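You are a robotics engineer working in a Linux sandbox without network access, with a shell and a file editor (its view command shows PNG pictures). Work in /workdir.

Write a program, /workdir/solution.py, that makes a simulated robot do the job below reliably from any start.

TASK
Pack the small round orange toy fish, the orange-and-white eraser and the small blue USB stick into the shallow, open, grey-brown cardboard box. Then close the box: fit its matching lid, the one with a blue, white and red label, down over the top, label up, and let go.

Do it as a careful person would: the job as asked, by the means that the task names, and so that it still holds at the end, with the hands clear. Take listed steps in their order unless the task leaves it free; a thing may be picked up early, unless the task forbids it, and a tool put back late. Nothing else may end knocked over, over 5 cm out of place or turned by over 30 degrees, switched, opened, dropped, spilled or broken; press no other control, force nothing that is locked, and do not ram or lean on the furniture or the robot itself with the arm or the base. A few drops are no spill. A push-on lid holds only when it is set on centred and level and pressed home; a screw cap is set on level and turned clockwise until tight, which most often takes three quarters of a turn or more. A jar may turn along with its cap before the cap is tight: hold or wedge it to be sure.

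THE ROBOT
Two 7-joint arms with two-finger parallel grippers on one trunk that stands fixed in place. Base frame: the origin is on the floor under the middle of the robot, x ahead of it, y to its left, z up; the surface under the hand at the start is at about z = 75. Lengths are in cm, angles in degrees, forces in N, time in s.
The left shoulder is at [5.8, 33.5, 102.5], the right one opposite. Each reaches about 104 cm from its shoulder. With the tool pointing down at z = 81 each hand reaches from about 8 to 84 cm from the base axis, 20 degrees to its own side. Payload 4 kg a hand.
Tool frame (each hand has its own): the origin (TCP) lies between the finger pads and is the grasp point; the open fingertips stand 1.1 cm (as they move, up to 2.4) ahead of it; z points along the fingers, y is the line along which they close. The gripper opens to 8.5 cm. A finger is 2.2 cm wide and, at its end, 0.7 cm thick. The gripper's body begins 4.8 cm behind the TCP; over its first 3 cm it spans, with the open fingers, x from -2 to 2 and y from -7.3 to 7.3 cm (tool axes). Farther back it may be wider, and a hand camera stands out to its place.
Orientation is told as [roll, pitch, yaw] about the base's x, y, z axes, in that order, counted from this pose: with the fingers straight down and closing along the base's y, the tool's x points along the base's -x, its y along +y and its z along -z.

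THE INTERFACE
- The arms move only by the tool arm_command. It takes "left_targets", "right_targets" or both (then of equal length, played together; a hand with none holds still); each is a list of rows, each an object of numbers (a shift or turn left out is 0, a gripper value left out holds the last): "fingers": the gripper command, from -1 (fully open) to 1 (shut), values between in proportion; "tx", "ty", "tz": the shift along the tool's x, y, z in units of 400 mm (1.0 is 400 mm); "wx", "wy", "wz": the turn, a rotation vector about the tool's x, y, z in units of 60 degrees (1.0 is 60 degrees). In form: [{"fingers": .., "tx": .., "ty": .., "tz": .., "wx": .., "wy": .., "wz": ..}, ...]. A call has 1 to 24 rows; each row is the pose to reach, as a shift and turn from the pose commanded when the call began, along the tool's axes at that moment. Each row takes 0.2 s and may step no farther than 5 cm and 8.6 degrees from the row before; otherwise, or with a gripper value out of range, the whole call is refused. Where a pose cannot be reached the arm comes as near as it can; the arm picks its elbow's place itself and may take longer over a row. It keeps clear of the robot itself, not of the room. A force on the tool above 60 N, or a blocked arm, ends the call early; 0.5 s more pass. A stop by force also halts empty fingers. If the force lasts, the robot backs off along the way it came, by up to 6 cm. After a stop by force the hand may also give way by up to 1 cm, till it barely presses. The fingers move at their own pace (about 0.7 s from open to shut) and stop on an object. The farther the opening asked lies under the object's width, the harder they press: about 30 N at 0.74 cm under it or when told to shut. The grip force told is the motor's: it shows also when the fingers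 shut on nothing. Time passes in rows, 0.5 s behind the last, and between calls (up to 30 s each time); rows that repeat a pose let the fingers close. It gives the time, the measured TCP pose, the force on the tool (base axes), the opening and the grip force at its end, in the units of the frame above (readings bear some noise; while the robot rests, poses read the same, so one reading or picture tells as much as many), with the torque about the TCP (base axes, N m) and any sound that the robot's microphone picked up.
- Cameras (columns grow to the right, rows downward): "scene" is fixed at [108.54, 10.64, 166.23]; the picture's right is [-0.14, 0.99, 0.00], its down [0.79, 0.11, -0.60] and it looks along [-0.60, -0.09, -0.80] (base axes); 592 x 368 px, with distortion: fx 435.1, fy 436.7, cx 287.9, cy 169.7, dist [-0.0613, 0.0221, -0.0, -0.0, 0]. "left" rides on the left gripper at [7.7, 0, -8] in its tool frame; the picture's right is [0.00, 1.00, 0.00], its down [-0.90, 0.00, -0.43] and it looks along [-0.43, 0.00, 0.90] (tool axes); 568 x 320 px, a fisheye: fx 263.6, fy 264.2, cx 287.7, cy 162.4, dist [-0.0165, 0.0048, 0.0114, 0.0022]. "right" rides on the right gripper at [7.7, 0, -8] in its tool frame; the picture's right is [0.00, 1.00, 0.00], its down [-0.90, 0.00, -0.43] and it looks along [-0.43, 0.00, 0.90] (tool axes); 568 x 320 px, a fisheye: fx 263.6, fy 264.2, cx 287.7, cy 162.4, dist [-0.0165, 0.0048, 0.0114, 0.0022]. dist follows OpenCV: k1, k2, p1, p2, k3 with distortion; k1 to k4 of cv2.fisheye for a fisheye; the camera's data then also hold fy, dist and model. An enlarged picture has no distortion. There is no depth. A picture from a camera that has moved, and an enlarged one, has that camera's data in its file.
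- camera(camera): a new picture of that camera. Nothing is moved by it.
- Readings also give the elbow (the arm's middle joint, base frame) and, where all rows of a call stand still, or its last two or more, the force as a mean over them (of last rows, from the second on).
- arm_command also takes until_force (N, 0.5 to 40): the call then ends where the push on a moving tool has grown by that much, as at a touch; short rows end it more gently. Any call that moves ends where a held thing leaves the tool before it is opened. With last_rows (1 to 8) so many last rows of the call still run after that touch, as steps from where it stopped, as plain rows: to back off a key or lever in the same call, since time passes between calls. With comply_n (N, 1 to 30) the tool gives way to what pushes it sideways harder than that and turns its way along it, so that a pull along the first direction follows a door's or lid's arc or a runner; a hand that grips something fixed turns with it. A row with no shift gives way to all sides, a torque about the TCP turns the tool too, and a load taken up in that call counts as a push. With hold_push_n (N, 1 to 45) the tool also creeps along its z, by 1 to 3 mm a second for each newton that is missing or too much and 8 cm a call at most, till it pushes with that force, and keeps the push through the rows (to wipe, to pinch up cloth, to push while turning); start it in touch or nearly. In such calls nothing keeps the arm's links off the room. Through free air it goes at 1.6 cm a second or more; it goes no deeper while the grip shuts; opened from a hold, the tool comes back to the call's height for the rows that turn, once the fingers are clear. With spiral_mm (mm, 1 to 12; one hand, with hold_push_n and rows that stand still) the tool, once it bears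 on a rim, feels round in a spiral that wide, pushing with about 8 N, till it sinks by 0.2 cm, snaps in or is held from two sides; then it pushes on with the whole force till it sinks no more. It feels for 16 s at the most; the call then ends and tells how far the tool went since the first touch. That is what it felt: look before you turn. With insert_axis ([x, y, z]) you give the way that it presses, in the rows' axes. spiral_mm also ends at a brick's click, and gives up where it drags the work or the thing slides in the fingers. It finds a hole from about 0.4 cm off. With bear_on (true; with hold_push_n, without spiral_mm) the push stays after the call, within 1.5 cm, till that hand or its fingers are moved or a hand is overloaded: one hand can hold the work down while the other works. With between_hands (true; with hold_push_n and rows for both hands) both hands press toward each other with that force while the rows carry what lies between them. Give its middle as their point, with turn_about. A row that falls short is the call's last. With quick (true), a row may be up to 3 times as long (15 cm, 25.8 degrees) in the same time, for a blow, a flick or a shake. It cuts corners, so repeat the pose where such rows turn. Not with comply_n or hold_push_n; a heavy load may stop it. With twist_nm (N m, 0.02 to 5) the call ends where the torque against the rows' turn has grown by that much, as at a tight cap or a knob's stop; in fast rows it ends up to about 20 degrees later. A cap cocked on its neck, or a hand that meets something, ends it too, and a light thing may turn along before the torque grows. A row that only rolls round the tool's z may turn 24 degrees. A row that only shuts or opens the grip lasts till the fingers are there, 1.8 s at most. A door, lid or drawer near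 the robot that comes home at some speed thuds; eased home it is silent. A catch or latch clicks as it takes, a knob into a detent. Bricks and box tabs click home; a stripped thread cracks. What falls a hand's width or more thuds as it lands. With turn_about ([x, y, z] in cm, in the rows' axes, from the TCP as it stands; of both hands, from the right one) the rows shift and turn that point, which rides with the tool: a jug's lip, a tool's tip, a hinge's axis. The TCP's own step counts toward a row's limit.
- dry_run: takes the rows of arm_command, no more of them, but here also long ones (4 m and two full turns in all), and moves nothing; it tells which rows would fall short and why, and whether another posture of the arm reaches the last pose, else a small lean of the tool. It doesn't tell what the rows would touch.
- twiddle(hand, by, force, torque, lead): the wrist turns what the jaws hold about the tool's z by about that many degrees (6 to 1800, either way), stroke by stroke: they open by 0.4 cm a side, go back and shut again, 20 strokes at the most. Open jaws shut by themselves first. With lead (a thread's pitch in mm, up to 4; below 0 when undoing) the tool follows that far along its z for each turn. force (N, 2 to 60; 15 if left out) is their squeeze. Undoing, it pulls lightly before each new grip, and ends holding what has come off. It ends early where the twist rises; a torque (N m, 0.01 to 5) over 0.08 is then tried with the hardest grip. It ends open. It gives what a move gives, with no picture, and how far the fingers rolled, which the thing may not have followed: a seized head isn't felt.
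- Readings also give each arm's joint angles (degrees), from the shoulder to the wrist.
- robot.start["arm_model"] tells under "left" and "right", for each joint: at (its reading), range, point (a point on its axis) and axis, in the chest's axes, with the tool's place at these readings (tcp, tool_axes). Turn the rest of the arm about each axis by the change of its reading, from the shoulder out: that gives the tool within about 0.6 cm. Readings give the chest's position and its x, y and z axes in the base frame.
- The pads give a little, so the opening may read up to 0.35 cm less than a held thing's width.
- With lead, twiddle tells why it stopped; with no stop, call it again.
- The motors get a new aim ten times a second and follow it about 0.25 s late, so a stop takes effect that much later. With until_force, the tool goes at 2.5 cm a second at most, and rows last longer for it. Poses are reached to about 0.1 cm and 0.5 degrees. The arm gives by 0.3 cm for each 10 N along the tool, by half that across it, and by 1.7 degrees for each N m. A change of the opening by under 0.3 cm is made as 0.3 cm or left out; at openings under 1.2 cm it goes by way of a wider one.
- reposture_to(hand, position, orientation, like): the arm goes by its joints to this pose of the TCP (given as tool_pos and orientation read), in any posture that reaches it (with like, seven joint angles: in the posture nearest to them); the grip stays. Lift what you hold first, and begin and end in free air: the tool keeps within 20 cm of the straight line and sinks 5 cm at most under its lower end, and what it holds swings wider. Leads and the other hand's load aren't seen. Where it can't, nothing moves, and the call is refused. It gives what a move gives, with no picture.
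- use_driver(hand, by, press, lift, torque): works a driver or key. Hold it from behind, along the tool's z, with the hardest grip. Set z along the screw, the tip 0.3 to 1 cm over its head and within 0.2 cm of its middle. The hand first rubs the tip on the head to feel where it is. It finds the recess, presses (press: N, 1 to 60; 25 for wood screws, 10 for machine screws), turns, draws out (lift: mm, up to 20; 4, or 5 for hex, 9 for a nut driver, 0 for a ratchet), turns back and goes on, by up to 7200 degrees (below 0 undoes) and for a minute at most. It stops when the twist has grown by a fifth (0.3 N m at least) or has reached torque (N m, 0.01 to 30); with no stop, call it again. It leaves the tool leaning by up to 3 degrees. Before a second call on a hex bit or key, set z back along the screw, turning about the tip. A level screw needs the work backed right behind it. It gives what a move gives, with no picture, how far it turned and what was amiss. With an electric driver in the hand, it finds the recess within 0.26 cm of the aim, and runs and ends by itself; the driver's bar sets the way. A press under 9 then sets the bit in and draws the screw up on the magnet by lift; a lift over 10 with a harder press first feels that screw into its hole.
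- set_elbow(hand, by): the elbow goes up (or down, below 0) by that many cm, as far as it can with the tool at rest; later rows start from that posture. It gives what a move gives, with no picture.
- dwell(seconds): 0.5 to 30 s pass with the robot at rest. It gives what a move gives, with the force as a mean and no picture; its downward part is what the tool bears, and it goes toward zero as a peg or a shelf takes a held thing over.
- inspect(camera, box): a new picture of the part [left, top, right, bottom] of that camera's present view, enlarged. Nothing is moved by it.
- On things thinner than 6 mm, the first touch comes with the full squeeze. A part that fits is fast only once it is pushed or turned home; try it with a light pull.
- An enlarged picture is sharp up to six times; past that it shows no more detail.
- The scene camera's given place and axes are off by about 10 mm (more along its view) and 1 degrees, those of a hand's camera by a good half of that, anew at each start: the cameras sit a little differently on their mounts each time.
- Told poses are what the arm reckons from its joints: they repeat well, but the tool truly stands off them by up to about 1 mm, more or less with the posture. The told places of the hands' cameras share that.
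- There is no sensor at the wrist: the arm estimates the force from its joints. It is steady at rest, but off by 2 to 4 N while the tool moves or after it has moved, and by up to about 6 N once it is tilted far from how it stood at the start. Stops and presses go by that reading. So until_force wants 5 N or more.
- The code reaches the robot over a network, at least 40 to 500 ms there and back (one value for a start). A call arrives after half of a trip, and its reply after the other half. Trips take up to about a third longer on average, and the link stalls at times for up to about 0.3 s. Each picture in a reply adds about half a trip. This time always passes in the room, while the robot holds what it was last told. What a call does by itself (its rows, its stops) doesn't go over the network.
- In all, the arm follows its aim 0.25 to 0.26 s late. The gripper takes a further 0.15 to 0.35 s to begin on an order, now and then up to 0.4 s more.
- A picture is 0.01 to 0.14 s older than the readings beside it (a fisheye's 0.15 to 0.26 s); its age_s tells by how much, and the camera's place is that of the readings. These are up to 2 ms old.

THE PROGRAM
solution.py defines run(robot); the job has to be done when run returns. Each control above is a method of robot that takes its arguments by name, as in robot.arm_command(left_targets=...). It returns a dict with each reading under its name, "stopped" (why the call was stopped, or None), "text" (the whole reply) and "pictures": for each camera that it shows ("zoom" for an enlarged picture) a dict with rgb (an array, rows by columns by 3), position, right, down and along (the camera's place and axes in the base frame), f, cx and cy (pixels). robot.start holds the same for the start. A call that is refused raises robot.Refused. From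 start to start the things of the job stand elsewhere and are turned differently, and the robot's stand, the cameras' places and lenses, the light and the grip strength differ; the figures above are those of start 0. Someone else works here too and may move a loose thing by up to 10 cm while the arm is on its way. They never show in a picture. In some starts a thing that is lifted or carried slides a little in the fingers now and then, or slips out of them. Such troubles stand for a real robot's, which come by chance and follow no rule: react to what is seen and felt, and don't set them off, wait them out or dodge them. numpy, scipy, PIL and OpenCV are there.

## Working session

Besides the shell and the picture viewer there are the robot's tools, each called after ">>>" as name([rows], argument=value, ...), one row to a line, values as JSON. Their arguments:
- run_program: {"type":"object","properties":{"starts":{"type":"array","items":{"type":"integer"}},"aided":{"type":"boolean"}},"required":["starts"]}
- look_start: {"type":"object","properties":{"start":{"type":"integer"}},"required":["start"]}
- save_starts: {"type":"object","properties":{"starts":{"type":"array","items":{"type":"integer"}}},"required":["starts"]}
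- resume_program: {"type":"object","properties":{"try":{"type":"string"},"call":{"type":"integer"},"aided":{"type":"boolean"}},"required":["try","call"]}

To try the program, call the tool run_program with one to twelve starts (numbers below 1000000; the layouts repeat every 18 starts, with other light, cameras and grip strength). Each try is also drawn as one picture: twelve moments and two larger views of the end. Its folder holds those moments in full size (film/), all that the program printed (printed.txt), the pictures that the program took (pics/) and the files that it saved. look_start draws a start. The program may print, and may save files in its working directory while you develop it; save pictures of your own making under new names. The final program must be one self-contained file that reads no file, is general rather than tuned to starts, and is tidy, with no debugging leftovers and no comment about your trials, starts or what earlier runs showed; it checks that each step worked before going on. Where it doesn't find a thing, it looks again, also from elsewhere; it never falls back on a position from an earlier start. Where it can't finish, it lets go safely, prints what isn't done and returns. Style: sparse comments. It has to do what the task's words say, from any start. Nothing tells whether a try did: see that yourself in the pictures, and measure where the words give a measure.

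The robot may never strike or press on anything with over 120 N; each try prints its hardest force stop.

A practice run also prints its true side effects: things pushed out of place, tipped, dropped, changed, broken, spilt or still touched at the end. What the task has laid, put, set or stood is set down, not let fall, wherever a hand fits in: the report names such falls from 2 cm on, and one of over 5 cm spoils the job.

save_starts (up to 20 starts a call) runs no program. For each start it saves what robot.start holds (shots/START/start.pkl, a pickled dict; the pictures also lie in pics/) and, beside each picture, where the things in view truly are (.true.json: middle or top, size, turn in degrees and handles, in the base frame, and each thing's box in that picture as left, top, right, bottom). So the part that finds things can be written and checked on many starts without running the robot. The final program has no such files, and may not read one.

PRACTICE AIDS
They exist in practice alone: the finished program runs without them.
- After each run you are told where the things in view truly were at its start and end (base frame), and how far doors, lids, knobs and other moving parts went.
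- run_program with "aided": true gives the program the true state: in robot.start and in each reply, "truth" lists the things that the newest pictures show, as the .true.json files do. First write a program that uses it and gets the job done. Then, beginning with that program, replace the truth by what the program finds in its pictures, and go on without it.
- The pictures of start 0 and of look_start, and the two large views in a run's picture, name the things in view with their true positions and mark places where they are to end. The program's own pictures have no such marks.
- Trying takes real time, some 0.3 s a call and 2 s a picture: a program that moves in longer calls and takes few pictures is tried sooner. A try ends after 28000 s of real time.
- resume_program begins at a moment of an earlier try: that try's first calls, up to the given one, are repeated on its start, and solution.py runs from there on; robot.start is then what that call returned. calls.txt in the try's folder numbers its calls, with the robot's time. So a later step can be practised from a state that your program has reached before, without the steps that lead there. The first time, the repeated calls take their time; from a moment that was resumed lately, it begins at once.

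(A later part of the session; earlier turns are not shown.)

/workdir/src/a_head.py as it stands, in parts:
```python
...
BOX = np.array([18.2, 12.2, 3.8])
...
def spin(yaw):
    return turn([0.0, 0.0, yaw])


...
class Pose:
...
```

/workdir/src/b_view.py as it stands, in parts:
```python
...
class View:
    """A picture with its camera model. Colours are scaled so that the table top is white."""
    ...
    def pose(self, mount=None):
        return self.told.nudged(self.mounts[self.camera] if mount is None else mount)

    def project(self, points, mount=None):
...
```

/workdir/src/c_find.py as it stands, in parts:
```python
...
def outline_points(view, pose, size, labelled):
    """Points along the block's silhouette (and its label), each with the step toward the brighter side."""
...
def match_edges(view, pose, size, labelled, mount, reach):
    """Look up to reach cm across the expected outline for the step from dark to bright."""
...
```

```bash
cd /workdir; cat src/d_arms.py src/e_plan.py
```

```text
WRIST_BACK = 31.0
EASY_STRETCH, FULL_STRETCH = 68.0, 72.0
CLEAR_Z = TABLE + 10.0


def tool_turn(yaw, lean=0.0):
    """Fingers down; a lean tips them toward the camera's side and so raises the camera."""
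    return spin(yaw) @ turn([0.0, lean, 0.0]) @ TOOL_DOWN


def finger_command(width):
    return float(np.clip(1 - 2 * width / OPEN, -1, 1))


def between(start, end, step, angle_step, around=0.0):
    """Poses on the straight way to end, with the yaw kept within 180 degrees of around."""
    flip = TOOL_DOWN if start.R[2, 2] < 0 else np.eye(3)
    yaws = [around + wrap(heading((pose.R @ flip)[:, 0]) - around) for pose in (start, end)]
    tilts = [turn_of(spin(-yaw) @ pose.R @ flip) for yaw, pose in zip(yaws, (start, end))]
    angle = np.linalg.norm(tilts[1] - tilts[0] + (yaws[1] - yaws[0]) * UP)
    count = int(max(1, np.ceil(np.linalg.norm(end.p - start.p) / step), np.ceil(angle / angle_step)))
    return [
        Pose(
            start.p + u * (end.p - start.p),
            spin(yaws[0] + u * (yaws[1] - yaws[0])) @ turn(tilts[0] + u * (tilts[1] - tilts[0])) @ flip,
        )
        for u in np.arange(1, count + 1) / count
    ]


class Arms:
    """Moves the hands to poses in the base frame and keeps track of what was commanded."""

    def __init__(self, robot):
        self.robot, self.reading = robot, robot.start
        self.aim = {hand: self.pose(hand) for hand in SIDE}
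        chest, model = np.array(robot.start["chest position"]), robot.start["arm_model"]
        self.shoulder = {hand: chest + model[hand]["point"][1] for hand in SIDE}

    def pose(self, hand):
        angles = Rotation.from_euler("xyz", self.reading[f"{hand}_orientation"], degrees=True)
        return Pose(np.array(self.reading[f"{hand}_tool_pos"], float), angles.as_matrix() @ TOOL_DOWN)

    def width(self, hand):
        return self.reading[f"{hand}_width"]

    def stretch(self, hand, p, R=TOOL_DOWN):
        return np.linalg.norm(p - WRIST_BACK * R[:, 2] - self.shoulder[hand], axis=-1)

    def wrist_roll(self, hand, p, yaw):
        """The yaw counted from where the last joint ends, in the direction in which it is free."""
        return (SIDE[hand] * (yaw - heading(p - self.shoulder[hand]))) % 360

    def yaw_for_roll(self, hand, p, roll):
        return heading(p - self.shoulder[hand]) + SIDE[hand] * roll

    def drawn_in(self, hand, pose):
        inward = at(self.shoulder[hand] - pose.p, 0.0)
        while self.stretch(hand, pose.p, pose.R) > FULL_STRETCH - 1:
            pose = pose.shifted(0.5 * inward / np.linalg.norm(inward))
        return pose

    def rows(self, paths, width=None):
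        fingers = {} if width is None else {"fingers": finger_command(width)}
        targets = {}
        for hand, path in paths.items():
            steps = [self.aim[hand].inverse() @ pose for pose in path]
            values = [np.concatenate([step.p / 40, turn_of(step.R) / 60]).tolist() for step in steps]
            targets[f"{hand}_targets"] = [dict(zip(("tx", "ty", "tz", "wx", "wy", "wz"), v), **fingers) for v in values]
        return targets

    def reachable(self, paths):
        return "fall short" not in self.robot.dry_run(**self.rows(paths))["text"]

    def follow(self, paths, width=None, **options):
        """Play the paths together; False if the robot stopped on the way."""
        for first in range(0, len(next(iter(paths.values()))), 24):
            part = {hand: path[first : first + 24] for hand, path in paths.items()}
            give = {hand: self.pose(hand).inverse() @ self.aim[hand] for hand in part}
            self.reading = self.robot.arm_command(**self.rows(part, width), **options)
            if self.reading["stopped"]:
                self.aim.update({hand: self.pose(hand) @ give[hand] if len(part) > 1 else self.pose(hand) for hand in part})
                return False
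            self.aim.update({hand: path[-1] for hand, path in part.items()})
        return True

    def path(self, hand, targets, step=4.5):
        path = [self.aim[hand]]
        for target in targets:
            path += between(path[-1], target, step, 8.0, 120.0 * SIDE[hand])
        return path[1:]

    def move(self, hand, *targets, step=4.5, rest=0, width=None, **options):
        path = self.path(hand, targets, step)
        return self.follow({hand: path + path[-1:] * rest}, width, **options)

    def grip(self, hand, width):
        return self.follow({hand: [self.aim[hand]] * 2}, width)

    def arrived(self, hand):
        """In free air the hand stands where it was sent; if not, its reading is the better base."""
        error = self.pose(hand).inverse() @ self.aim[hand]
        if np.linalg.norm(error.p) < 0.25 and np.linalg.norm(turn_of(error.R)) < 1.2:
            return True
        self.aim[hand] = self.pose(hand)
        return False

    def travel(self, hand, target, width=None, rest=1):
        """Go to the target through the free air over the things on the table."""
        for attempt in range(3):
            now = self.aim[hand]
            rise = [now.shifted((CLEAR_Z - now.p[2]) * UP)] if now.p[2] < CLEAR_Z - 1 else []
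            if attempt < 2:
                self.move(hand, *rise, target, rest=rest, width=width)
            else:
                self.reposture(hand, target.shifted(6 * UP))
                self.move(hand, target, rest=rest, width=width)
            if self.arrived(hand):
                return True
        return False

    def reposture(self, hand, target):
        angles = Rotation.from_matrix(target.R @ TOOL_DOWN).as_euler("xyz", degrees=True)
        try:
            self.reading = self.robot.reposture_to(hand=hand, position=target.p.tolist(), orientation=angles.tolist())
        except self.robot.Refused:
            return
        self.aim[hand] = self.pose(hand)

    def park(self, hand):
        side = SIDE[hand]
        target = Pose(np.array([32.0, 50.0 * side, TABLE + 25]), tool_turn(90.0 * side))
        if apart(self.aim[hand].p, target.p) > 2:
            self.travel(hand, target, rest=0)

    def make_room_for(self, hand):
        self.park("right" if hand == "left" else "left")


CLASP_LEAN = 22.0
CLASP_HEIGHT = 1.2
CLASP_GAP = 1.2
SQUEEZE = 0.55
WOBBLE = 1.2


class Clutter:
    """Distances to whatever stands on the table, and to the table's edge."""

    def __init__(self, views, grid, ignored):
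        self.grid = grid
        free = np.zeros(grid.shape, bool)
        for view in views:
            rgb, seen = view.from_above(grid, TABLE)
            free |= bare(rgb) & seen
        free = cv2.morphologyEx(free.astype(np.uint8), cv2.MORPH_OPEN, grid.disc(0.5))
        table = np.zeros(grid.shape, np.uint8)
        if free.any():
            cv2.fillConvexPoly(table, cv2.convexHull(cv2.findNonZero(free)), 1)
        self.inland = ndimage.distance_transform_edt(table) * grid.step
        self.taken = ndimage.binary_opening((self.inland > 0.8) & (free == 0) & ~ignored, np.ones((2, 2)))

    def distances(self, extra=False):
        taken = self.taken | extra
        if not taken.any():
            return np.full(self.grid.shape, 99.0)
        return (ndimage.distance_transform_edt(~taken) - ndimage.distance_transform_edt(taken)) * self.grid.step


def both_fingers(width):
    return np.vstack([finger_outline(width, side) for side in (1, -1)])


def strain(stretch):
    return np.where(stretch > FULL_STRETCH, np.inf, 0.15 * np.maximum(stretch - EASY_STRETCH, 0) ** 2)


def tool_over(spot, yaw, lean, width, gap):
    """The tool with its fingertips' middle over the spot, and their lowest corner gap above it."""
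    R = tool_turn(yaw, lean)
    tip = spot + (gap + 1.1 * np.sin(np.radians(lean))) * UP
    return Pose(tip - tip_ahead(width) * R[:, 2], R)


def plan_pick(arms, hand, item, sighting, clutter, box):
    grid, options = clutter.grid, []
    room = clutter.distances(grid.covered(box, BOX) & (sighting.p[2] == TABLE))
    twists, shifts = ((0, 20, -20, 40, -40, 60, -60), (0,)) if item is FISH else ((0, 8, -8), (0, 0.5, -0.5, 1, -1))
    fingers = both_fingers(item.width + 1.2)
    for flip, twist, shift, lean in product((0, 180), twists, shifts, (0, 12, 24)):
        yaw, spot = sighting.yaw + flip + twist, sighting.p + shift * spin(sighting.yaw)[:, 0]
        roll = arms.wrist_roll(hand, spot, yaw)
        if not 5 < roll < 250:
            continue
        tool = tool_over(spot, yaw, lean, item.width, 0.35 if item is FISH else 0.15)
        clearance = grid.lookup(room, tool(fingers), 9.0).min()
        cost = 3 * max(0.0, 1.0 - clearance) + abs(twist) / twists[1] * 0.4 + abs(shift) + lean / 8 + roll / 400
        options.append((cost + strain(arms.stretch(hand, tool.p, tool.R)), clearance, tool))
    cost, clearance, tool = min(options, key=lambda option: option[0])
    return (tool, item.width + float(np.clip(0.8 + clearance, 1.2, 2.4))) if np.isfinite(cost) else (None, None)


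def plan_place(arms, hand, item, box, packed):
    """A free place on the box's floor, toward one end, where the fingers fit between the walls."""
    inner = BOX[:2] / 2 - CARD
    spots = Grid(-7, 7.1, -3.5, 3.6, 0.5).xy.reshape(-1, 2)
    held = [(x, y, tip_ahead(item.width)) for x in np.linspace(-0.5, 0.5, 7) * item.length for y in (-1.2, 1.2)]
    body = np.vstack([both_fingers(item.width + 0.8), held])
    others = [(box.inverse()(seen.p + along * spin(seen.yaw)[:, 0]))[:2] for other, seen in packed
              for along in np.linspace(-1, 1, 7) * (other.length / 2 - 1.3)]
    best = (np.inf, None)
    for roll, lean in product(range(10, 250, 10), (0, 10, 20, 30)):
        tool = tool_over(np.zeros(3), arms.yaw_for_roll(hand, box.p, roll), lean, item.width, 0.3)
        points = tool(body)
        points = spots[:, None] + (points[points[:, 2] < BOX[2] + 0.6] @ box.R)[:, :2]
        clearance = (inner - np.abs(points)).min((1, 2))
        if others:
            clearance = np.minimum(clearance, np.linalg.norm(points[:, :, None] - others, axis=-1).min((1, 2)) - 1.4)
        places = box(np.column_stack([spots, np.full(len(spots), CARD)])) + tool.p
        turning = abs(roll - arms.wrist_roll(hand, box.p, heading(-arms.aim[hand].R[:, 0])))
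        cost = 6 * np.maximum(0.9 - clearance, 0) - 0.25 * np.abs(spots[:, 0]) + lean / 8 + turning / 200
        cost = cost + strain(arms.stretch(hand, places + 7 * UP, tool.R))
        if cost.min() < best[0]:
            best = (cost.min(), Pose(places[cost.argmin()], tool.R))
    return best[1]


def clasp_frame(block, axis):
    """The block's frame, turned so that its long (0) or short (1) axis points to the left hand."""
    quarter = axis if abs(wrap(block.yaw + 90 * axis - 100)) <= 90 else axis + 2
    return block.nudged([0, 0, 0, 0, 0, 90 * quarter])


def clasp(frame, axis, gap):
    """Both hands, leaning outward, with their open fingertips gap cm off opposite sides of the lid."""
    hands = {}
    for hand, side in SIDE.items():
        R = tool_turn(90 - 90 * side, CLASP_LEAN)
        contact = np.array([side * (LID[axis] / 2 + gap), 0.0, CLASP_HEIGHT])
        hands[hand] = frame @ Pose(contact - R @ [1.1, 0.0, tip_ahead(OPEN)], R)
    return hands


def clasp_cost(arms, block, axis, shifts, grid, room, least):
    """How awkward the two-handed hold is with the block shifted by each of shifts."""
    frame = clasp_frame(block, axis)
    cost, clearance = ((wrap(frame.yaw - 100)) / 55) ** 4, np.inf
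    for hand, tool in clasp(frame, axis, CLASP_GAP).items():
        fingers = tool(both_fingers(OPEN))
        clearance = np.minimum(clearance, grid.lookup(room, fingers + shifts[:, None], 0.0).min(1))
        cost = cost + strain(arms.stretch(hand, tool.p + shifts + 6 * UP, tool.R))
        cost = cost + 20 * (not 10 < arms.wrist_roll(hand, tool.p + shifts.mean(0), heading(-tool.R[:, 0])) < 300)
    return np.where(clearance < least, np.inf, cost + 0.6 * np.clip(2.0 - clearance, 0, 3))


def slide_is_clear(poses, grid, room):
    """The lid keeps its distance from other things, or at least comes no nearer than it was."""
    edge = np.linspace(-1, 1, 11)
    rim = np.array([p for t in edge for p in ((t, 1, 0), (t, -1, 0), (1, t, 0), (-1, t, 0))]) * LID / 2
    least = min(1.0, grid.lookup(room, poses[0](rim)).min() - 0.3)
    for start, end in zip(poses, poses[1:]):
        turning = abs(wrap(end.yaw - start.yaw)) > 1
        points = [pose(rim) for pose in between(start, end, 2.0, 8.0, start.yaw)]
        if grid.lookup(room, points).min() < (max(least, 0.4) + WOBBLE if turning else least):
            return False
    return True


def plan_lid(arms, lid, box, clutter, barred):
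    """Choose the axis to hold the lid by, and the poses to slide it through first, if any."""
    grid, still = clutter.grid, np.zeros((1, 3))
    room = clutter.distances(grid.covered(box, BOX))
    at_box = [clasp_cost(arms, box, axis, still, grid, clutter.distances(), -99)[0] + 30 * barred.count(axis) for axis in (0, 1)]
    on_table = lid.p[2] == TABLE
    options = [
        (at_box[axis] + clasp_cost(arms, lid, axis, still, grid, room, 0.6 if on_table else -99)[0], axis, None)
        for axis in (0, 1)
    ]
    shifts = Grid(-20, 20.1, -24, 36.1, 2.0).xy.reshape(-1, 2)
    shifts = np.column_stack([shifts, np.zeros(len(shifts))])
    shifts = shifts[grid.lookup(clutter.inland, lid.p + shifts) > 7.5]
    for axis, angle in product((0, 1), range(-105, 106, 15)):
        if on_table and len(shifts):
            turned = lid.nudged([0, 0, 0, 0, 0, angle])
            cost = at_box[axis] + clasp_cost(arms, turned, axis, shifts, grid, room, 1.5)
            cost += 2.0 + np.linalg.norm(shifts, axis=1) / 10 + abs(angle) / 40 + 0.5 * (angle != 0)
            options += [(cost[i], axis, turned.shifted(shifts[i])) for i in np.flatnonzero(np.isfinite(cost))]
    for cost, axis, goal in sorted(options, key=lambda option: option[0])[:1500]:
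        if not np.isfinite(cost):
            break
        if goal is None:
            return axis, []
        for corner in (Pose(goal.p, lid.R), Pose(lid.p, goal.R)):
            if slide_is_clear([lid, corner, goal], grid, room):
                return axis, [corner, goal]
    return None, []


def hooked(rim, axis, corner, offset, rise):
    """The lid with one inner corner at an offset from the box's corner, sloping up by rise along both sides."""
    lid, box = ((size[[axis, 1 - axis]] / 2) for size in (LID, BOX))
    slope = np.degrees(rise / (2 * lid)) * corner
    R = turn([-slope[1], slope[0], 0.0])
    return rim @ Pose(at(corner * (box + offset[:2]), offset[2]) - R @ at(corner * (lid - CARD), 0.0), R)
```

```bash
cd /workdir; cat src/f_job.py; cat dev/hook.py; cat build.sh; cat dev/t_common.py
```

```text
class Job:
    def __init__(self, robot):
        self.robot, self.arms = robot, Arms(robot)
        self.mounts = {camera: np.zeros(6) for camera in ("scene", *SIDE)}
        self.calibrated = set()
        self.box = self.lid = self.last_view = None
        self.seen, self.packed = {}, {}
        self.closed = False

    def view(self, camera, picture=None):
        if picture is None:
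            picture = self.robot.camera(camera=camera)["pictures"][camera]
        if camera == "scene":
            return View(picture, camera, self.mounts)
        self.last_view = View(picture, camera, self.mounts, self.arms.pose(camera), self.arms.width(camera))
        return self.last_view

    def look(self, hand, spot, height=25.0, roll=None):
        """A picture from the hand's camera, from over the spot or as near to that as the arm gets."""
        arms, options = self.arms, []
        now = arms.wrist_roll(hand, spot, heading(-arms.aim[hand].R[:, 0]))
        for choice in range(20, 201, 30) if roll is None else [roll]:
            yaw = arms.yaw_for_roll(hand, spot, choice)
            R = tool_turn(yaw, 10.0)
            wanted = Pose(at(spot, TABLE + height) - 0.08 * height * spin(yaw)[:, 0] - R @ CAMERA_AT, R)
            pose = arms.drawn_in(hand, wanted)
            options.append((apart(pose.p, wanted.p) + abs(wrap(choice - now)) / 40, pose))
        arms.make_room_for(hand)
        arms.travel(hand, min(options, key=lambda option: option[0])[1], OPEN, rest=2)
        return self.view(hand)

    def search(self):
        """Sets of fresh pictures, each from another place."""
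        yield [self.view(camera) for camera in self.mounts]
        for hand, x, y in (("left", 52, 22), ("right", 52, -12), ("right", 52, -48), ("left", 52, -4), ("left", 68, 36)):
            yield [self.look(hand, (x, y), 38.0, 20), self.view("scene")]

    def nearer_hand(self, spot):
        return min(SIDE, key=lambda hand: apart(spot, self.arms.shoulder[hand]))

    def locate(self, size, guess, hand=None):
        """The pose of the box or the lid, measured from close by."""
        pose = None if guess is None else self.measure(size, guess.p, hand)
        if pose is not None:
            return pose
        for views in self.search():
            found = [entry for view in views for entry in find_rectangles(view, size, size is LID)]
            found.sort(key=lambda entry: -sum(score**2 for score, other in found if apart(other.p, entry[1].p) < 6))
            tried = []
            for _, rough in found:
                if len(tried) < 2 and all(apart(rough.p, spot) > 8 for spot in tried):
                    tried.append(rough.p)
                    pose = self.measure(size, rough.p, hand)
                    if pose is not None:
                        return pose
        raise GiveUp(f"the {'lid' if size is LID else 'box'} can't be found")

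    def measure(self, size, spot, hand=None):
        labelled = size is LID
        for _ in range(3):
            camera = hand or self.nearer_hand(spot)
            view = self.look(camera, spot)
            found = [pose for score, pose in find_rectangles(view, size, labelled) if apart(pose.p, spot) < 18]
            if not found:
                return None
            if apart(found[0].p, spot) < 4:
                if camera not in self.calibrated:
                    pose = self.calibrate(camera, size, found[0])
                elif labelled:
                    pose = self.fit_lid([view], found[0])
                else:
                    fit = fit_block([view], found[0], size)
                    pose = fit.pose if fit.good else None
                if pose is not None:
                    return pose
            spot = found[0].p
        return None

    def calibrate(self, hand, size, pose):
        """Find how the camera really sits on the hand, from views of one block at three yaws."""
        rolls = [20, 110, 200]
        if self.arms.wrist_roll(hand, pose.p, heading(-self.arms.aim[hand].R[:, 0])) > 110:
            rolls.reverse()
        views = [self.look(hand, pose.p, roll=roll) for roll in rolls]
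        fit = fit_block(views, pose, size, size is LID, calibrate=True, reach=2.4)
        if not fit.good:
            return None
        self.mounts.update(fit.mounts)
        self.calibrated.add(hand)
        return fit.pose

    @staticmethod
    def fit_lid(views, guess):
        """The lid's pose, which is made level if it lies on the table."""
        for lift in (0.0, 2.5):
            fit = fit_block(views, guess.shifted(lift * UP), LID, True, level=False, reach=1.4)
            if fit.good and abs(fit.pose.p[2] - TABLE) < 0.45 and fit.pose.tilt < 3:
                return fit_block(views, Pose(at(fit.pose.p, TABLE), spin(fit.pose.yaw)), LID, True, reach=0.5).pose
            if fit.good:
                return fit.pose
        return None

    def in_box(self, spot, margin=0.0):
        return bool((np.abs(self.box.inverse()(spot)[:2]) < BOX[:2] / 2 - margin).all())

    def sight(self, view, item, grid, limit=2.2):
        found = [seen for seen in item_patches(view, item, grid) if seen.misfit < limit]
        return [seen for seen in found if self.lid is None or not grid.lookup(grid.covered(self.lid, LID) * 1.0, [seen.p])[0]]

    def hand_for(self, spot):
        def effort(hand):
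            there, box = (self.arms.stretch(hand, at(p, TABLE + 8)) - EASY_STRETCH for p in (spot, self.box.p))
            return 4 * max(there, 0) + max(box, 0) + 0.5 * (apart(self.arms.aim[hand].p, spot) / 50)

        return min(SIDE, key=effort)

    def item_near(self, item, spot):
        for _ in range(2):
            view = self.look(self.hand_for(spot), spot, 22.0)
            found = self.sight(view, item, Grid.around(spot, 16, 0.1), 3.0)
            if not found:
                return None
            if apart(found[0].p, spot) < 5:
                break
            spot = found[0].p
        return found[0]

    def find_item(self, item):
        seen = self.item_near(item, self.seen[item.name]) if item.name in self.seen else None
        if seen is not None:
            return seen
        for views in self.search():
            found = [seen for view in views for seen in self.sight(view, item, Grid(*AREA, 0.2), 3.5)]
            for rough in sorted(found, key=lambda seen: seen.misfit)[:2]:
                seen = self.item_near(item, rough.p)
                if seen is not None:
                    return seen
        return None

    def check_box(self, hand=None):
        """Measure the box anew and note which things lie in it."""
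        self.box = self.locate(BOX, self.box, hand)
        self.packed = {}
        for item in ITEMS:
            found = item_patches(self.last_view, item, Grid.around(self.box.p, 13, 0.1), TABLE + CARD, boxed=True)
            found = [seen for seen in found if seen.misfit < 3.0 and self.in_box(seen.p, 0.6)]
            if found:
                self.packed[item.name] = (item, found[0])
        fish, eraser = (self.packed.get(item.name) for item in (FISH, ERASER))
        if fish and eraser and apart(fish[1].p, eraser[1].p) < 1.2:
            del self.packed[max(fish, eraser, key=lambda entry: entry[1].misfit)[0].name]

    def pack(self, item):
        for _ in range(6):
            seen = self.find_item(item)
            if seen is None:
                return
            self.seen[item.name] = seen.p
            hand = self.last_view.camera
            if self.in_box(seen.p, 0.6) or self.pick(hand, item, seen) and self.place(hand, item):
                self.check_box(hand)
                if item.name in self.packed:
                    return

    def holds(self, hand):
        return self.arms.width(hand) > 0.5

    def pick(self, hand, item, seen):
        arms, views = self.arms, [self.last_view]
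        for _ in range(3):
            grid = Grid.around(seen.p, 14, 0.2)
            own = grid.covered(Pose(seen.p, spin(seen.yaw)), np.array([item.length, item.width]), 1.0)
            tool, opening = plan_pick(arms, hand, item, seen, Clutter(views, grid, own), self.box)
            if tool is None:
                return False
            above = arms.drawn_in(hand, tool.shifted(7 * UP))
            error = arms.aim[hand].inverse() @ above
            if len(views) > 1 and np.linalg.norm(error.p) < 1.5 and np.linalg.norm(turn_of(error.R)) < 25:
                break
            if not arms.travel(hand, above, OPEN, rest=2):
                return False
            views = [views[-1], self.view(hand)]
            found = self.sight(views[-1], item, Grid.around(seen.p, 12, 0.08), 3.0)
            if not found or apart(found[0].p, seen.p) > 2:
                self.seen[item.name] = found[0].p if found else seen.p
                return False
            seen = found[0]
        arms.move(hand, above, rest=2, width=opening)
        touched = not arms.move(hand, tool, step=1.0, until_force=7)
        if arms.pose(hand).p[2] < tool.p[2] + 0.4:
            if touched:
                arms.move(hand, arms.aim[hand].shifted(0.15 * UP))
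            arms.grip(hand, 0.0)
            if 0.5 < arms.width(hand) < opening - 0.3:
                return True
            arms.grip(hand, opening)
        arms.move(hand, above)
        return False

    def place(self, hand, item):
        arms = self.arms
        lifted = arms.aim[hand].shifted(6.5 * UP)
        arms.move(hand, lifted, step=2.0)
        for _ in range(3):
            tool = plan_place(arms, hand, item, self.box, self.packed.values())
            if tool is None:
                raise GiveUp("the box is out of reach")
            above = tool.shifted((6.3 + 0.5 * item.length * np.sin(np.radians(tool.tilt))) * UP)
            if self.holds(hand):
                arms.move(hand, above, step=3.0, rest=2)
            if not self.holds(hand):
                self.seen[item.name] = arms.pose(hand).p
                return False
            if not arms.arrived(hand):
                continue
            view = self.view(hand)
            view.hide(arms.pose(hand)(list(product((-item.length / 2, item.length / 2), (-1.5, 1.5), (-1, 2.5)))), 4)
            fit = fit_block([view], self.box, BOX, reach=0.8)
            if fit.shares[0] > 0.45 and apart(fit.pose.p, self.box.p) < 0.5:
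                arms.move(hand, tool, step=1.0, until_force=6)
                if not self.holds(hand) or arms.pose(hand).p[2] < tool.p[2] + 1.6:
                    arms.grip(hand, max(arms.width(hand), item.width - 0.4) + 1.0)
                    arms.move(hand, above, step=2.0)
                    self.seen[item.name] = tool.p
                    return True
                arms.move(hand, above, step=2.0)
            self.refind_box(hand)
        raise GiveUp(f"the {item.name} can't be set down in the box")

    def refind_box(self, hand):
        """Look for the box without opening the hand."""
        arms, start = self.arms, self.arms.aim[hand]
        for rise in (8.0, 16.0):
            yaw = heading(-start.R[:, 0])
            arms.move(hand, arms.drawn_in(hand, Pose(start.p + rise * UP, tool_turn(yaw, 10.0))), step=3.0, rest=2)
            view = self.view(hand)
            for _, rough in find_rectangles(view, BOX, False):
                fit = fit_block([view], rough, BOX)
                if fit.good and apart(fit.pose.p, self.box.p) < 18:
                    shift = fit.pose @ self.box.inverse()
                    if abs(wrap(shift.yaw)) > 90:
                        shift = fit.pose.nudged([0, 0, 0, 0, 0, 180]) @ self.box.inverse()
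                    for _, seen in self.packed.values():
                        seen.p, seen.yaw = shift(seen.p), seen.yaw + shift.yaw
                    self.box = fit.pose
                    return

    def close(self):
        barred = []
        for _ in range(9):
            self.lid = self.locate(LID, self.lid, "right")
            if self.lid.p[2] > TABLE + 1 and apart(self.lid.p, self.box.p) < 2.5 and self.press_home():
                self.closed = True
                return
            views = [self.last_view]
            if self.lid.p[2] == TABLE:
                views += [self.look("right", self.lid.p + (0, y, 0), 38.0, roll) for y, roll in ((14, 20), (4, 20))]
            grid = Grid(*AREA, 0.25)
            clutter = Clutter(views, grid, grid.covered(self.lid, LID, 1.5) | grid.covered(self.box, BOX, 2.2))
            axis, slide = plan_lid(self.arms, self.lid, self.box, clutter, barred)
            if axis is None:
                raise GiveUp("there is no room to take the lid with both hands")
            if slide:
                self.slide_lid(slide)
            elif not self.put_lid_on(axis):
                barred.append(axis)
        raise GiveUp("the lid would not go on")

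    def touch_lid(self, hand, yaw):
        """Set the open fingertips on the middle of the lid; gives the height of its top there."""
        arms, top = self.arms, self.lid([0, 0, LID[2]])
        tool = tool_over(top, yaw, 0.0, OPEN, 0.0)
        arms.make_room_for(hand)
        if not arms.travel(hand, tool.shifted(10 * UP), OPEN, rest=2):
            return None
        now = self.fit_lid([self.view(hand)], self.lid)
        if now is None or apart(now.p, self.lid.p) > 1.0:
            return None
        arms.move(hand, tool.shifted(2 * UP))
        if arms.move(hand, tool.shifted(-1.0 * UP), step=0.4, until_force=6):
            return None
        return arms.pose(hand).p[2] + tip_ahead(OPEN)

    def slide_lid(self, poses):
        """Drag the lid under the fingertips. It follows a turn only while it slides, so the hand circles."""
        arms, lid, goal = self.arms, self.lid, poses[-1]
        hand, angle = self.nearer_hand((lid.p + goal.p) / 2), wrap(goal.yaw - lid.yaw)
        if self.touch_lid(hand, arms.yaw_for_roll(hand, lid.p, 100) - angle / 2) is None:
            return
        path = [arms.aim[hand].shifted(-0.4 * UP)] * 2
        for start, end in zip([lid] + poses, poses):
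            now, twist = path[-1], 1.05 * wrap(end.yaw - start.yaw)
            count = 6 * int(np.ceil(abs(twist) / 14 - 0.1))
            if count:
                path += [
                    Pose(now.p + WOBBLE * spin(60.0 * i)[:, 0], spin(twist * i / count) @ now.R) for i in range(count + 1)
                ]
            path += between(path[-1], Pose(now.p + end.p - start.p, path[-1].R), 1.5, 8.0, 120.0 * SIDE[hand])
        arms.follow({hand: path})
        arms.move(hand, arms.aim[hand].shifted(4 * UP))
        self.lid = goal

    def press_home(self):
        """Press the lid down; it is home if its top then stands one thickness of card over the rim."""
        arms, hand = self.arms, self.nearer_hand(self.lid.p)
        rolls = [arms.wrist_roll(hand, self.lid.p, self.lid.yaw + flip) for flip in (0, 180)]
        roll = min(rolls, key=lambda roll: abs(roll - 105))
        top = self.touch_lid(hand, arms.yaw_for_roll(hand, self.lid.p, roll))
        if top is not None and abs(top - TABLE - BOX[2] - CARD) < 0.35:
            arms.move(hand, arms.aim[hand].shifted(-0.7 * UP), step=0.35, rest=2)
        arms.move(hand, arms.aim[hand].shifted(4 * UP))
        lid = self.lid = self.locate(LID, self.lid, hand)
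        seated = abs(lid.p[2] + LID[2] - TABLE - BOX[2] - CARD) < 0.5 and lid.tilt < 2.5
        return top is not None and abs(top - TABLE - BOX[2] - CARD) < 0.35 and seated

    def both(self, targets, step, rest=0, **options):
        """Move both hands straight to their targets in the same time."""
        count = max(len(self.arms.path(hand, [target], step)) for hand, target in targets.items())
        paths = {}
        for hand, target in targets.items():
            start = self.arms.aim[hand]
            paths[hand] = [
                Pose(start.p + u * (target.p - start.p), start.R @ turn(u * turn_of(start.R.T @ target.R)))
                for u in [*np.arange(1, count + 1) / count] + [1.0] * rest
            ]
        return self.arms.follow(paths, **options)

    def carry(self, frame, targets, step=2.5, rest=0, **options):
        """Take the held lid from frame through the targets; gives where it then is, and if it got there."""
        grips = {hand: frame.inverse() @ self.arms.aim[hand] for hand in SIDE}
        path = [frame]
        for target in targets:
            path += between(path[-1], target, step, 5.0, 100.0)
        path = path[1:] + path[-1:] * rest
        done = self.arms.follow({hand: [pose @ grip for pose in path] for hand, grip in grips.items()}, **options)
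        return self.arms.aim["right"] @ grips["right"].inverse(), done

    def clasping(self, axis):
        """With the lid between them the hands stand farther apart than they were told to."""
        closed = clasp(Pose(np.zeros(3), np.eye(3)), axis, -SQUEEZE / 2)
        span = np.linalg.norm(self.arms.pose("left").p - self.arms.pose("right").p)
        return span > np.linalg.norm(closed["left"].p - closed["right"].p)

    def held_lid(self, frame, axis, views):
        """The frame of the held lid as both cameras see it, or None if it is gone."""
        for quarter in (axis, axis + 2):
            guess = frame.nudged([0, 0, 0, 0, 0, -90 * quarter])
            if abs(wrap(guess.yaw - self.lid.yaw)) < 90:
                fit = fit_block(views, guess, LID, True, level=False, reach=1.0)
                if fit.good and self.clasping(axis):
                    return fit.pose.nudged([0, 0, 0, 0, 0, 90 * quarter])
        return None

    def put_lid_on(self, axis):
        """One go at taking the lid to the box; False if the arms can't do it with this hold."""
        arms = self.arms
        frame, seat = clasp_frame(self.lid, axis), clasp_frame(self.box, axis)
        hover = clasp(frame.shifted(9 * UP), axis, CLASP_GAP)
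        if not all(arms.travel(hand, arms.drawn_in(hand, hover[hand]), OPEN, rest=2) for hand in ("right", "left")):
            return False
        lid = self.fit_lid([self.view(hand) for hand in SIDE], self.lid)
        if lid is None or apart(lid.p, self.lid.p) > 1.0:
            return True
        frame = frame.inverse() @ self.lid
        frame, self.lid = lid @ frame.inverse(), lid
        high = max(TABLE + 6.3, lid.p[2] + 3.0)
        lifted, over = Pose(at(frame.p, high), spin(frame.yaw)), Pose(at(seat.p, high), seat.R)
        way = [frame, lifted, *between(lifted, over, 8.0, 20.0, 100.0), seat.shifted(2.2 * UP)]
        if not arms.reachable({hand: [clasp(pose, axis, 0.0)[hand] for pose in way] for hand in SIDE}):
            return False
        self.both(clasp(frame.shifted(3 * UP), axis, CLASP_GAP), 2.0)
        if self.both(clasp(frame, axis, CLASP_GAP), 1.0, until_force=7) or arms.pose("left").p[2] < clasp(frame, axis, 0)["left"].p[2] + 0.3:
            self.both(clasp(frame, axis, -SQUEEZE), 0.4, rest=1)
            if self.clasping(axis):
                self.deliver(frame, axis, lifted, over)
        self.let_go_of_lid()
        return True

    def deliver(self, frame, axis, lifted, over):
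        home, quarter = frame, frame.inverse() @ self.lid
        beside = self.beside_box(over, axis)
        frame, _ = self.carry(frame, [lifted, beside], rest=2)
        self.lid = frame @ quarter
        if not self.clasping(axis):
            return
        for _ in range(3):
            box = self.box_past_lid(frame)
            if box is not None:
                self.box = box
                over = Pose(at(box.p, over.p[2]), clasp_frame(box, axis).R)
                frame, _ = self.carry(frame, [over], rest=2)
                self.lid = frame @ quarter
                held = self.held_lid(frame, axis, [self.view(hand) for hand in SIDE])
                if held is not None:
                    frame, done = self.fit_over_box(held, axis)
                    self.lid = frame @ quarter
                    if done:
                        return
                if not self.clasping(axis):
                    return
                frame, _ = self.carry(frame, [over, self.beside_box(over, axis)], rest=2)
            else:
                break
        frame, _ = self.carry(frame, [lifted, home.shifted(2 * UP)])
        frame, _ = self.carry(frame, [home], 0.5, until_force=6)
        self.lid = frame @ quarter
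        self.box_is_stale = True

    def beside_box(self, over, axis):
        """Where to hold the lid so that both cameras see the box's far part past its edge."""
        sides = [over.shifted(sign * (8.0 - axis) * over.R[:, 1]) for sign in (1, -1)]
        worst = [max(self.arms.stretch(hand, tool.p, tool.R) for hand, tool in clasp(side, axis, 0).items()) for side in sides]
        return min(zip(sides, worst), key=lambda entry: entry[0].p[0] / 10 + max(entry[1] - 69, 0))[0]

    def box_past_lid(self, frame):
        views = [self.view(hand) for hand in SIDE]
        for view in views:
            view.hide(self.lid(np.array(list(product((-0.5, 0.5), np.linspace(-0.5, 0.5, 7), (0, 1)))) * LID), 8)
            view.hide(self.lid(np.array(list(product(np.linspace(-0.5, 0.5, 9), (-0.5, 0.5), (0, 1)))) * LID), 8)
        fit = fit_block(views, self.box, BOX, reach=0.8)
        return fit.pose if fit.good else None

    def fit_over_box(self, frame, axis):
        """Hook one corner of the lid over the box, nudge the box square into it, then level and lower it."""
        rim = clasp_frame(self.box, axis).shifted(BOX[2] * UP)
        corner = -np.sign(rim.R[0, :2] + 1e-9)

        def poses(*steps):
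            return [hooked(rim, axis, corner, np.array(step[:3]), step[3]) for step in steps]

        frame, _ = self.carry(frame, poses((0.55, 0.55, 0.8, 1.15)), 1.0)
        frame, done = self.carry(frame, poses((0.55, 0.55, -0.75, 1.15)), 0.4, until_force=6)
        if not done:
            return frame, False
        nudges = [(-0.3, 0.55), (-0.2, 0.55), (-0.2, -0.35), (-0.2, -0.25), (-0.35, -0.25), (-0.2, -0.2)]
        frame, _ = self.carry(frame, poses(*[(x, y, -0.75, 1.15) for x, y in nudges for _ in range(2)]), 0.3)
        frame, done = self.carry(frame, poses((-0.2, -0.2, -0.75, 0.55), (-0.2, -0.2, -0.8, 0), (-0.2, -0.2, -1.5, 0)), 0.25, until_force=7)
        return frame, True

    def let_go_of_lid(self):
        arms = self.arms
        across = at(arms.aim["left"].p - arms.aim["right"].p, 0.0)
        across /= np.linalg.norm(across)
        self.both({hand: arms.aim[hand].shifted(side * (SQUEEZE + 1.0) * across) for hand, side in SIDE.items()}, 0.5)
        self.both({hand: arms.drawn_in(hand, arms.aim[hand].shifted(9 * UP)) for hand in SIDE}, 3.0)

    def work(self):
        start = [self.view(camera, picture) for camera, picture in self.robot.start["pictures"].items()]
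        for item in ITEMS:
            found = [seen for view in start for seen in self.sight(view, item, Grid(*AREA, 0.2))]
            if found:
                self.seen[item.name] = min(found, key=lambda seen: seen.misfit).p
        self.lid = self.locate(LID, self.rough(start, LID), "right")
        self.box = self.rough(start, BOX)
        self.check_box("left")
        for _ in range(2):
            for item in ITEMS:
                if item.name not in self.packed:
                    self.pack(item)
        if len(self.packed) == len(ITEMS):
            self.close()

    @staticmethod
    def rough(views, size):
        found = [entry for view in views for entry in find_rectangles(view, size, size is LID)]
        support = [sum(score**2 for score, other in found if apart(other.p, pose.p) < 6) + own for own, pose in found]
        return found[int(np.argmax(support))][1] if found else None


def run(robot):
    job = Job(robot)
    try:
        job.work()
    except (GiveUp, robot.Refused) as error:
        print(f"Stopped: {error}")
    for hand in SIDE:
        job.arms.park(hand)
    print(job.packed.keys(), job.closed)


# ---- dev tracing
np.set_printoptions(precision=2, suppress=True, linewidth=200)
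_LOG=open('log.txt','w'); _J=[]; _T={}; _D=[0]
def _f(x):
    if isinstance(x,Pose): return f'<{x.p} y{(x.yaw if x.R[2,2]>0 else heading(-x.R[:,0])):.1f} t{x.tilt:.1f}>'
    if isinstance(x,Fit): return f'Fit({_f(x.pose)} sh{np.array(x.shares)} sl{x.slack:.3f} {x.mounts if x.mounts else ""} {"good" if x.good else "BAD"})'
    if isinstance(x,Sighting): return f'S({x.p[:2]} y{x.yaw:.0f} w{x.width:.1f} m{x.misfit:.1f})'
    if isinstance(x,Item): return x.name
    if isinstance(x,View): return 'v'+x.camera+str(getattr(x,'n',''))
    if isinstance(x,(list,tuple)): return '['+' '.join(map(_f,x))+']'
    if isinstance(x,dict): return ' '.join(f'{k}={_f(v)}' for k,v in x.items())
    if x is BOX: return 'BOX'
    if x is LID: return 'LID'
    if isinstance(x,(np.ndarray,str,int,bool,type(None))): return str(x)
    if isinstance(x,float): return f'{x:.2f}'
    return ''
def _log(s):
    t=_J[0].arms.reading['t'] if _J else 0
    _LOG.write(f'{t:6.1f} '+' '*_D[0]+s+'\n'); _LOG.flush()
def _wrap(fn,name,enter=False):
    def w(*a,**k):
        if enter: _log(f'> {name} {_f(a)}')
        _D[0]+=1
        try: r=fn(*a,**k)
        finally: _D[0]-=1
        _log(f'{name} {"" if enter else _f(a)+_f(k)} -> {_f(r)}'); return r
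    return w
for _n in('fit_block','plan_pick','plan_place','plan_lid'): globals()[_n]=_wrap(globals()[_n],_n)
for _c in [c for c in globals().values() if isinstance(c,type) and c.__name__ in('Job','Eyes','Packer','Closer')]:
    for _n in('locate','find_item','pick','place','slide_lid','put_lid_on','press_home','fit_over_box','refind_box','deliver'):
        if _n in _c.__dict__: setattr(_c,_n,_wrap(_c.__dict__[_n],_n,True))
    for _n in('touch_lid','clasping','sight','survey_box'):
        if _n in _c.__dict__: setattr(_c,_n,_wrap(_c.__dict__[_n],_n))
_arr=Arms.arrived
def _arrived(s,h):
    a=s.aim[h]; r=_arr(s,h)
    if not r: _log(f'NOT ARRIVED {h} {_f(a)} {_f(s.pose(h))} q{s.reading[h+"_joint angles"]} '+s.reading['text'].split('\n')[-1][:200])
    return r
Arms.arrived=_arrived
_N={'toy fish':'fish','eraser':'eraser','usb stick':'usb','flat cardboard box':'box','cardboard box lid':'lid'}
class _R:
    def __init__(s,r): s.r=r; s.start=r.start; s.Refused=r.Refused; s.n=0; s.pics={}
    def __getattr__(s,n):
        def call(**k):
            r=getattr(s.r,n)(**k); s.n+=1
            if n=='camera':
                for t in r.get('truth',[]):
                    v=(t['centre'],t.get('yaw'),t.get('tilt'))
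                    if t['name'] in _N and _T.get(t['name'])!=v: _T[t['name']]=v; _log(f'TRUTH {_N[t["name"]]} {v}')
            if r.get('stopped'): _log(f'STOP call {s.n}: {r["stopped"][:110]} L{r["left_tool_pos"]} R{r["right_tool_pos"]} w{r["left_width"]},{r["right_width"]}')
            elif n=='arm_command' and len([1 for x in k if x.endswith('targets')])==2: _log(f'two call {s.n}: L{r["left_tool_pos"]} F{r["left_force"]} R{r["right_tool_pos"]} F{r["right_force"]}')
            elif n=='arm_command' and any(x.get('fingers')==1 for v in k.values() if isinstance(v,list) for x in v): _log(f'grip call {s.n}: w {r["left_width"]},{r["right_width"]} f {r["left_gripper_force"]},{r["right_gripper_force"]}')
            if n=='dry_run': _log('dry '+r['text'][:300])
            for l in r.get('text','').split('\n'):
                if 'sound' in l or 'heard' in l or 'microphone' in l: _log('SOUND '+l)
            return r
        return call
_VS=[]
_vi=View.__init__
def _vinit(s,picture,camera,mounts,tool=None,width=OPEN):
    _vi(s,picture,camera,mounts,tool,width); s.n=len(_VS); _VS.append((picture,camera,{k:v.copy() for k,v in mounts.items()},None if tool is None else (tool.p,tool.R),width))
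View.__init__=_vinit
_ji=Job.__init__
def _jinit(s,r): _ji(s,r); _J.append(s)
Job.__init__=_jinit
_run=run
def run(robot):
    import pickle
    try: _run(_R(robot))
    finally:
        pickle.dump([({**p,'rgb':cv2.imencode('.jpg',p['rgb'],[1,97])[1]},*r) for p,*r in _VS],open('views.pkl','wb'))
#!/bin/bash
cd /workdir; cat src/*.py > solution.py; [ "$1" = final ] || cat dev/hook.py >> solution.py; python3 -c "import runpy,os; os.chdir('/tmp'); runpy.run_path('/workdir/solution.py')"
import sys,os,json,pickle,glob
sys.path.insert(0,'/workdir')
src=''.join(open(f).read() for f in sorted(glob.glob('/workdir/src/*.py')))
exec(compile(src,'src','exec'))
np.set_printoptions(precision=2, suppress=True, linewidth=150)
def start_views(s):
    d=pickle.load(open(f'/workdir/shots/{s}/start.pkl','rb')); M={k:np.zeros(6) for k in('scene','left','right')}; V={}
    for c in M:
        tool=None if c=='scene' else Pose(np.array(d[c+'_tool_pos']),Rotation.from_euler('xyz',d[c+'_orientation'],degrees=True).as_matrix()@TOOL_DOWN)
        V[c]=View(d['pictures'][c],c,M,tool)
    T={}
    for c in M:
        for t in json.load(open(f'/workdir/shots/{s}/pics/000_{c}.true.json'))['things']: T.setdefault(t['name'],t)
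    return V,T
STARTS=sorted(int(x) for x in os.listdir('/workdir/shots'))
def show(path,rows):
    rows=[np.hstack([(np.clip(i if i.ndim==3 else np.dstack([i]*3),0,1.27)*200).astype(np.uint8) for i in r]) for r in rows]
    cv2.imwrite(path,np.vstack(rows)[...,::-1])
```

```bash
cd /workdir; ls runs/008_start0 runs/008_start0/pics | head -90; cat runs/008_start0/calls.txt | sed -n 70,110p; cat dev/mont.py
```

```text
runs/008_start0:
calls.txt
film
film.png
log.txt
pics
printed.txt
solution.py
views.pkl

runs/008_start0/pics:
000_left.json
000_left.png
000_right.json
000_right.png
000_scene.json
000_scene.png
004_right.json
004_right.png
006_right.json
006_right.png
009_right.json
009_right.png
011_right.json
011_right.png
015_left.json
015_left.png
018_left.json
018_left.png
020_left.json
020_left.png
023_left.json
023_left.png
025_left.json
025_left.png
027_left.json
027_left.png
036_left.json
036_left.png
042_left.json
042_left.png
045_left.json
045_left.png
047_left.json
047_left.png
055_left.json
055_left.png
061_left.json
061_left.png
064_left.json
064_left.png
066_left.json
066_left.png
074_left.json
074_left.png
080_left.json
080_left.png
085_right.json
085_right.png
088_right.json
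088_right.png
090_right.json
090_right.png
095_left.json
095_left.png
096_right.json
096_right.png
103_left.json
103_left.png
104_right.json
104_right.png
106_left.json
106_left.png
108_right.json
108_right.png
118_right.json
118_right.png
121_right.json
121_right.png
122_scene.json
122_scene.png
123_left.json
123_left.png
124_right.json
124_right.png
126_right.json
126_right.png
128_right.json
128_right.png
70 131.3 s arm_command
71 131.5 s camera
72 134.5 s arm_command
73 139.9 s arm_command
74 141.3 s arm_command
75 141.5 s camera
76 141.8 s camera
77 142.3 s dry_run
78 143.8 s arm_command
79 145.7 s arm_command
80 147.7 s arm_command
81 152.6 s arm_command
82 152.9 s camera
83 153.2 s camera
84 155.3 s arm_command
85 155.5 s camera
86 155.9 s camera
87 157.2 s arm_command
88 158.7 s arm_command
89 162.6 s arm_command
90 165.2 s arm_command
91 166.7 s arm_command
92 168.0 s arm_command
93 170.5 s arm_command
94 172.0 s arm_command
95 172.2 s camera
96 174.1 s arm_command
97 174.3 s camera
98 175.0 s camera
99 175.4 s camera
100 175.7 s camera
101 178.2 s arm_command
102 178.4 s camera
103 180.3 s arm_command
104 180.5 s camera
import sys,cv2,numpy as np
out=sys.argv[1]; cols=int(sys.argv[2]); ims=[cv2.imread(f) for f in sys.argv[3:]]
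W=max(i.shape[1] for i in ims); rows=[]
for k in range(0,len(ims),cols):
    r=ims[k:k+cols]; H=max(i.shape[0] for i in r); c=np.zeros((H,W*cols,3),np.uint8)
    for j,i in enumerate(r):
        c[:i.shape[0],j*W:j*W+i.shape[1]]=i; cv2.putText(c,'/'.join(sys.argv[3+k+j].split('/')[-3:]).replace('/pics','')[-30:],(j*W+3,12),0,0.4,(0,255,255),1)
    rows.append(c)
cv2.imwrite(out,np.vstack(rows))
```

```bash
cd /workdir; P=runs/008_start0/pics; python3 dev/mont.py view/m.png 2 $P/095_left.png $P/096_right.png $P/103_left.png $P/104_right.png $P/106_left.png $P/108_right.png $P/118_right.png $P/128_right.png
```

```text
(no output)
```

View /workdir/view/m.png

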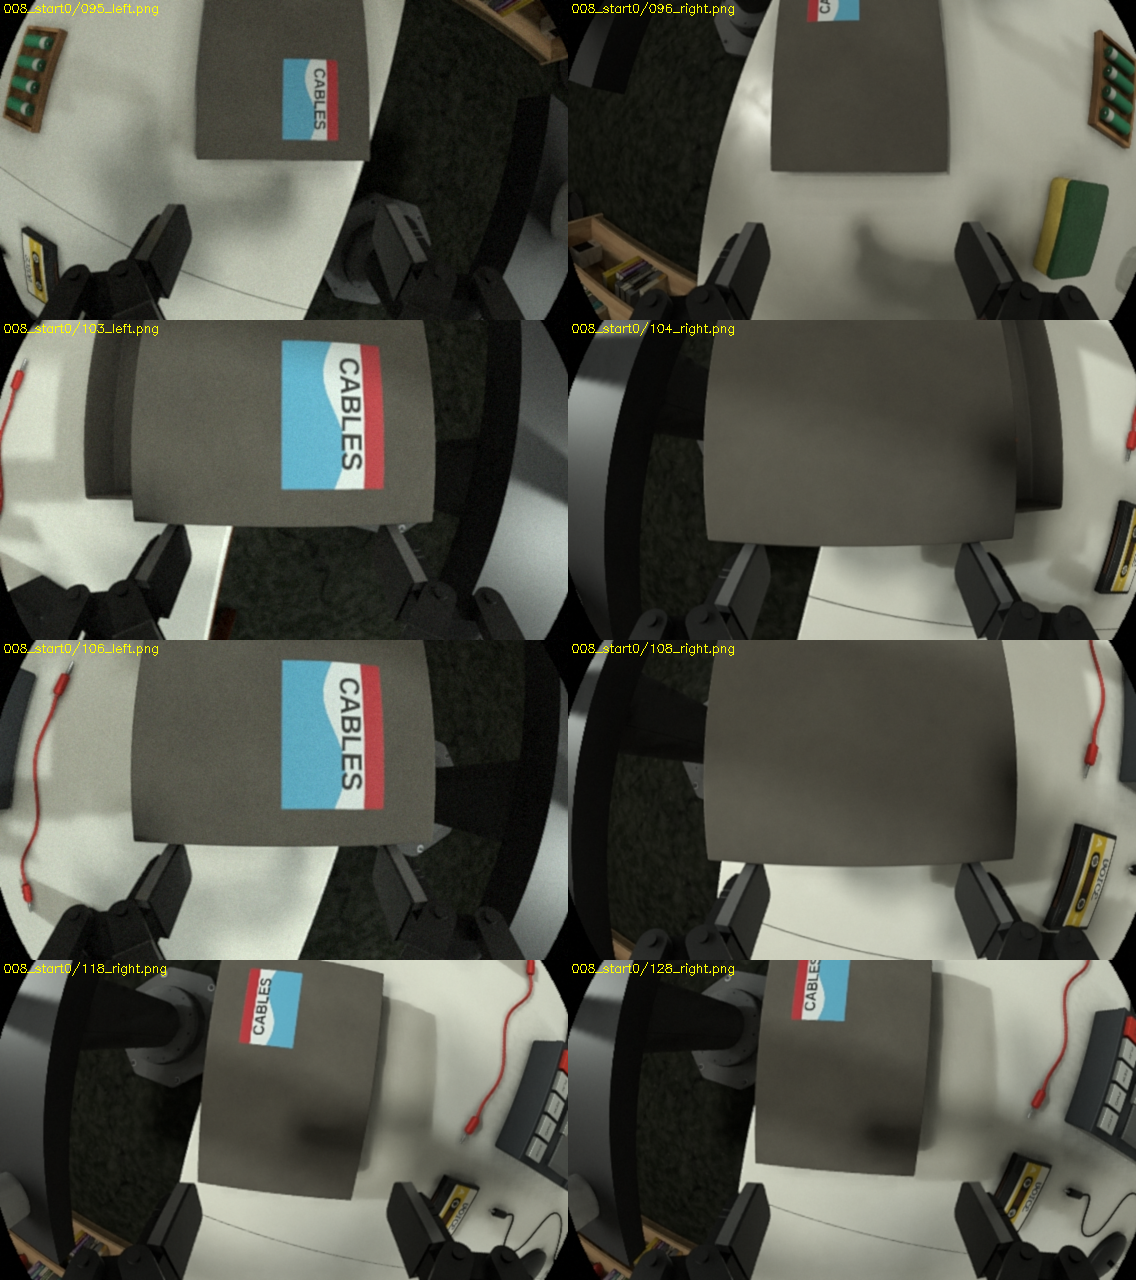

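```bash
cd /workdir; cat >> dev/t_common.py <<'E'
def run_views(run):
    out=[]
    for p,c,m,t,w in pickle.load(open(glob.glob(f'/workdir/runs/{run}*/views.pkl')[0],'rb')):
        p=dict(p); p['rgb']=cv2.imdecode(p['rgb'],1); out.append((p,c,m,None if t is None else Pose(*t),w))
    return out
def overlay(v,pose,size,labelled,reach=0.8,z=2,**k):
    im=cv2.resize((np.clip(v.rgb,0,1.3)/1.3)**0.6*255,None,fx=z,fy=z,interpolation=cv2.INTER_CUBIC).clip(0,255).astype(np.uint8)
    m=match_edges(v,pose,size,labelled,None,reach,**k)
    for q in v.project(pose(outline_points(v,pose,size,labelled)[0])): cv2.circle(im,tuple(((q+.5)*z-.5).round().astype(int).tolist()),1,(0,255,0),-1)
    for q in m[1]: cv2.circle(im,tuple(((q+.5)*z-.5).round().astype(int).tolist()),1,(255,0,0),-1)
    return im[...,::-1]
E
cat > dev/t4.py <<'E'
exec(open('/workdir/dev/t_common.py').read())
R=run_views('008')
M=R[-1][2]
def V(i): p,c,m,t,w=R[i]; return View(p,c,M,t,w)
box=Pose(np.array([46.8,3.4,75]),spin(107))
ims=[overlay(V(i),box,BOX,False)[60:580,250:900] for i in (8,9,10,14)]
cv2.imwrite('/workdir/view/m.png',np.vstack([np.hstack(ims[:2]),np.hstack(ims[2:])]))
E
python3 dev/t4.py
```

```text
(no output)
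```

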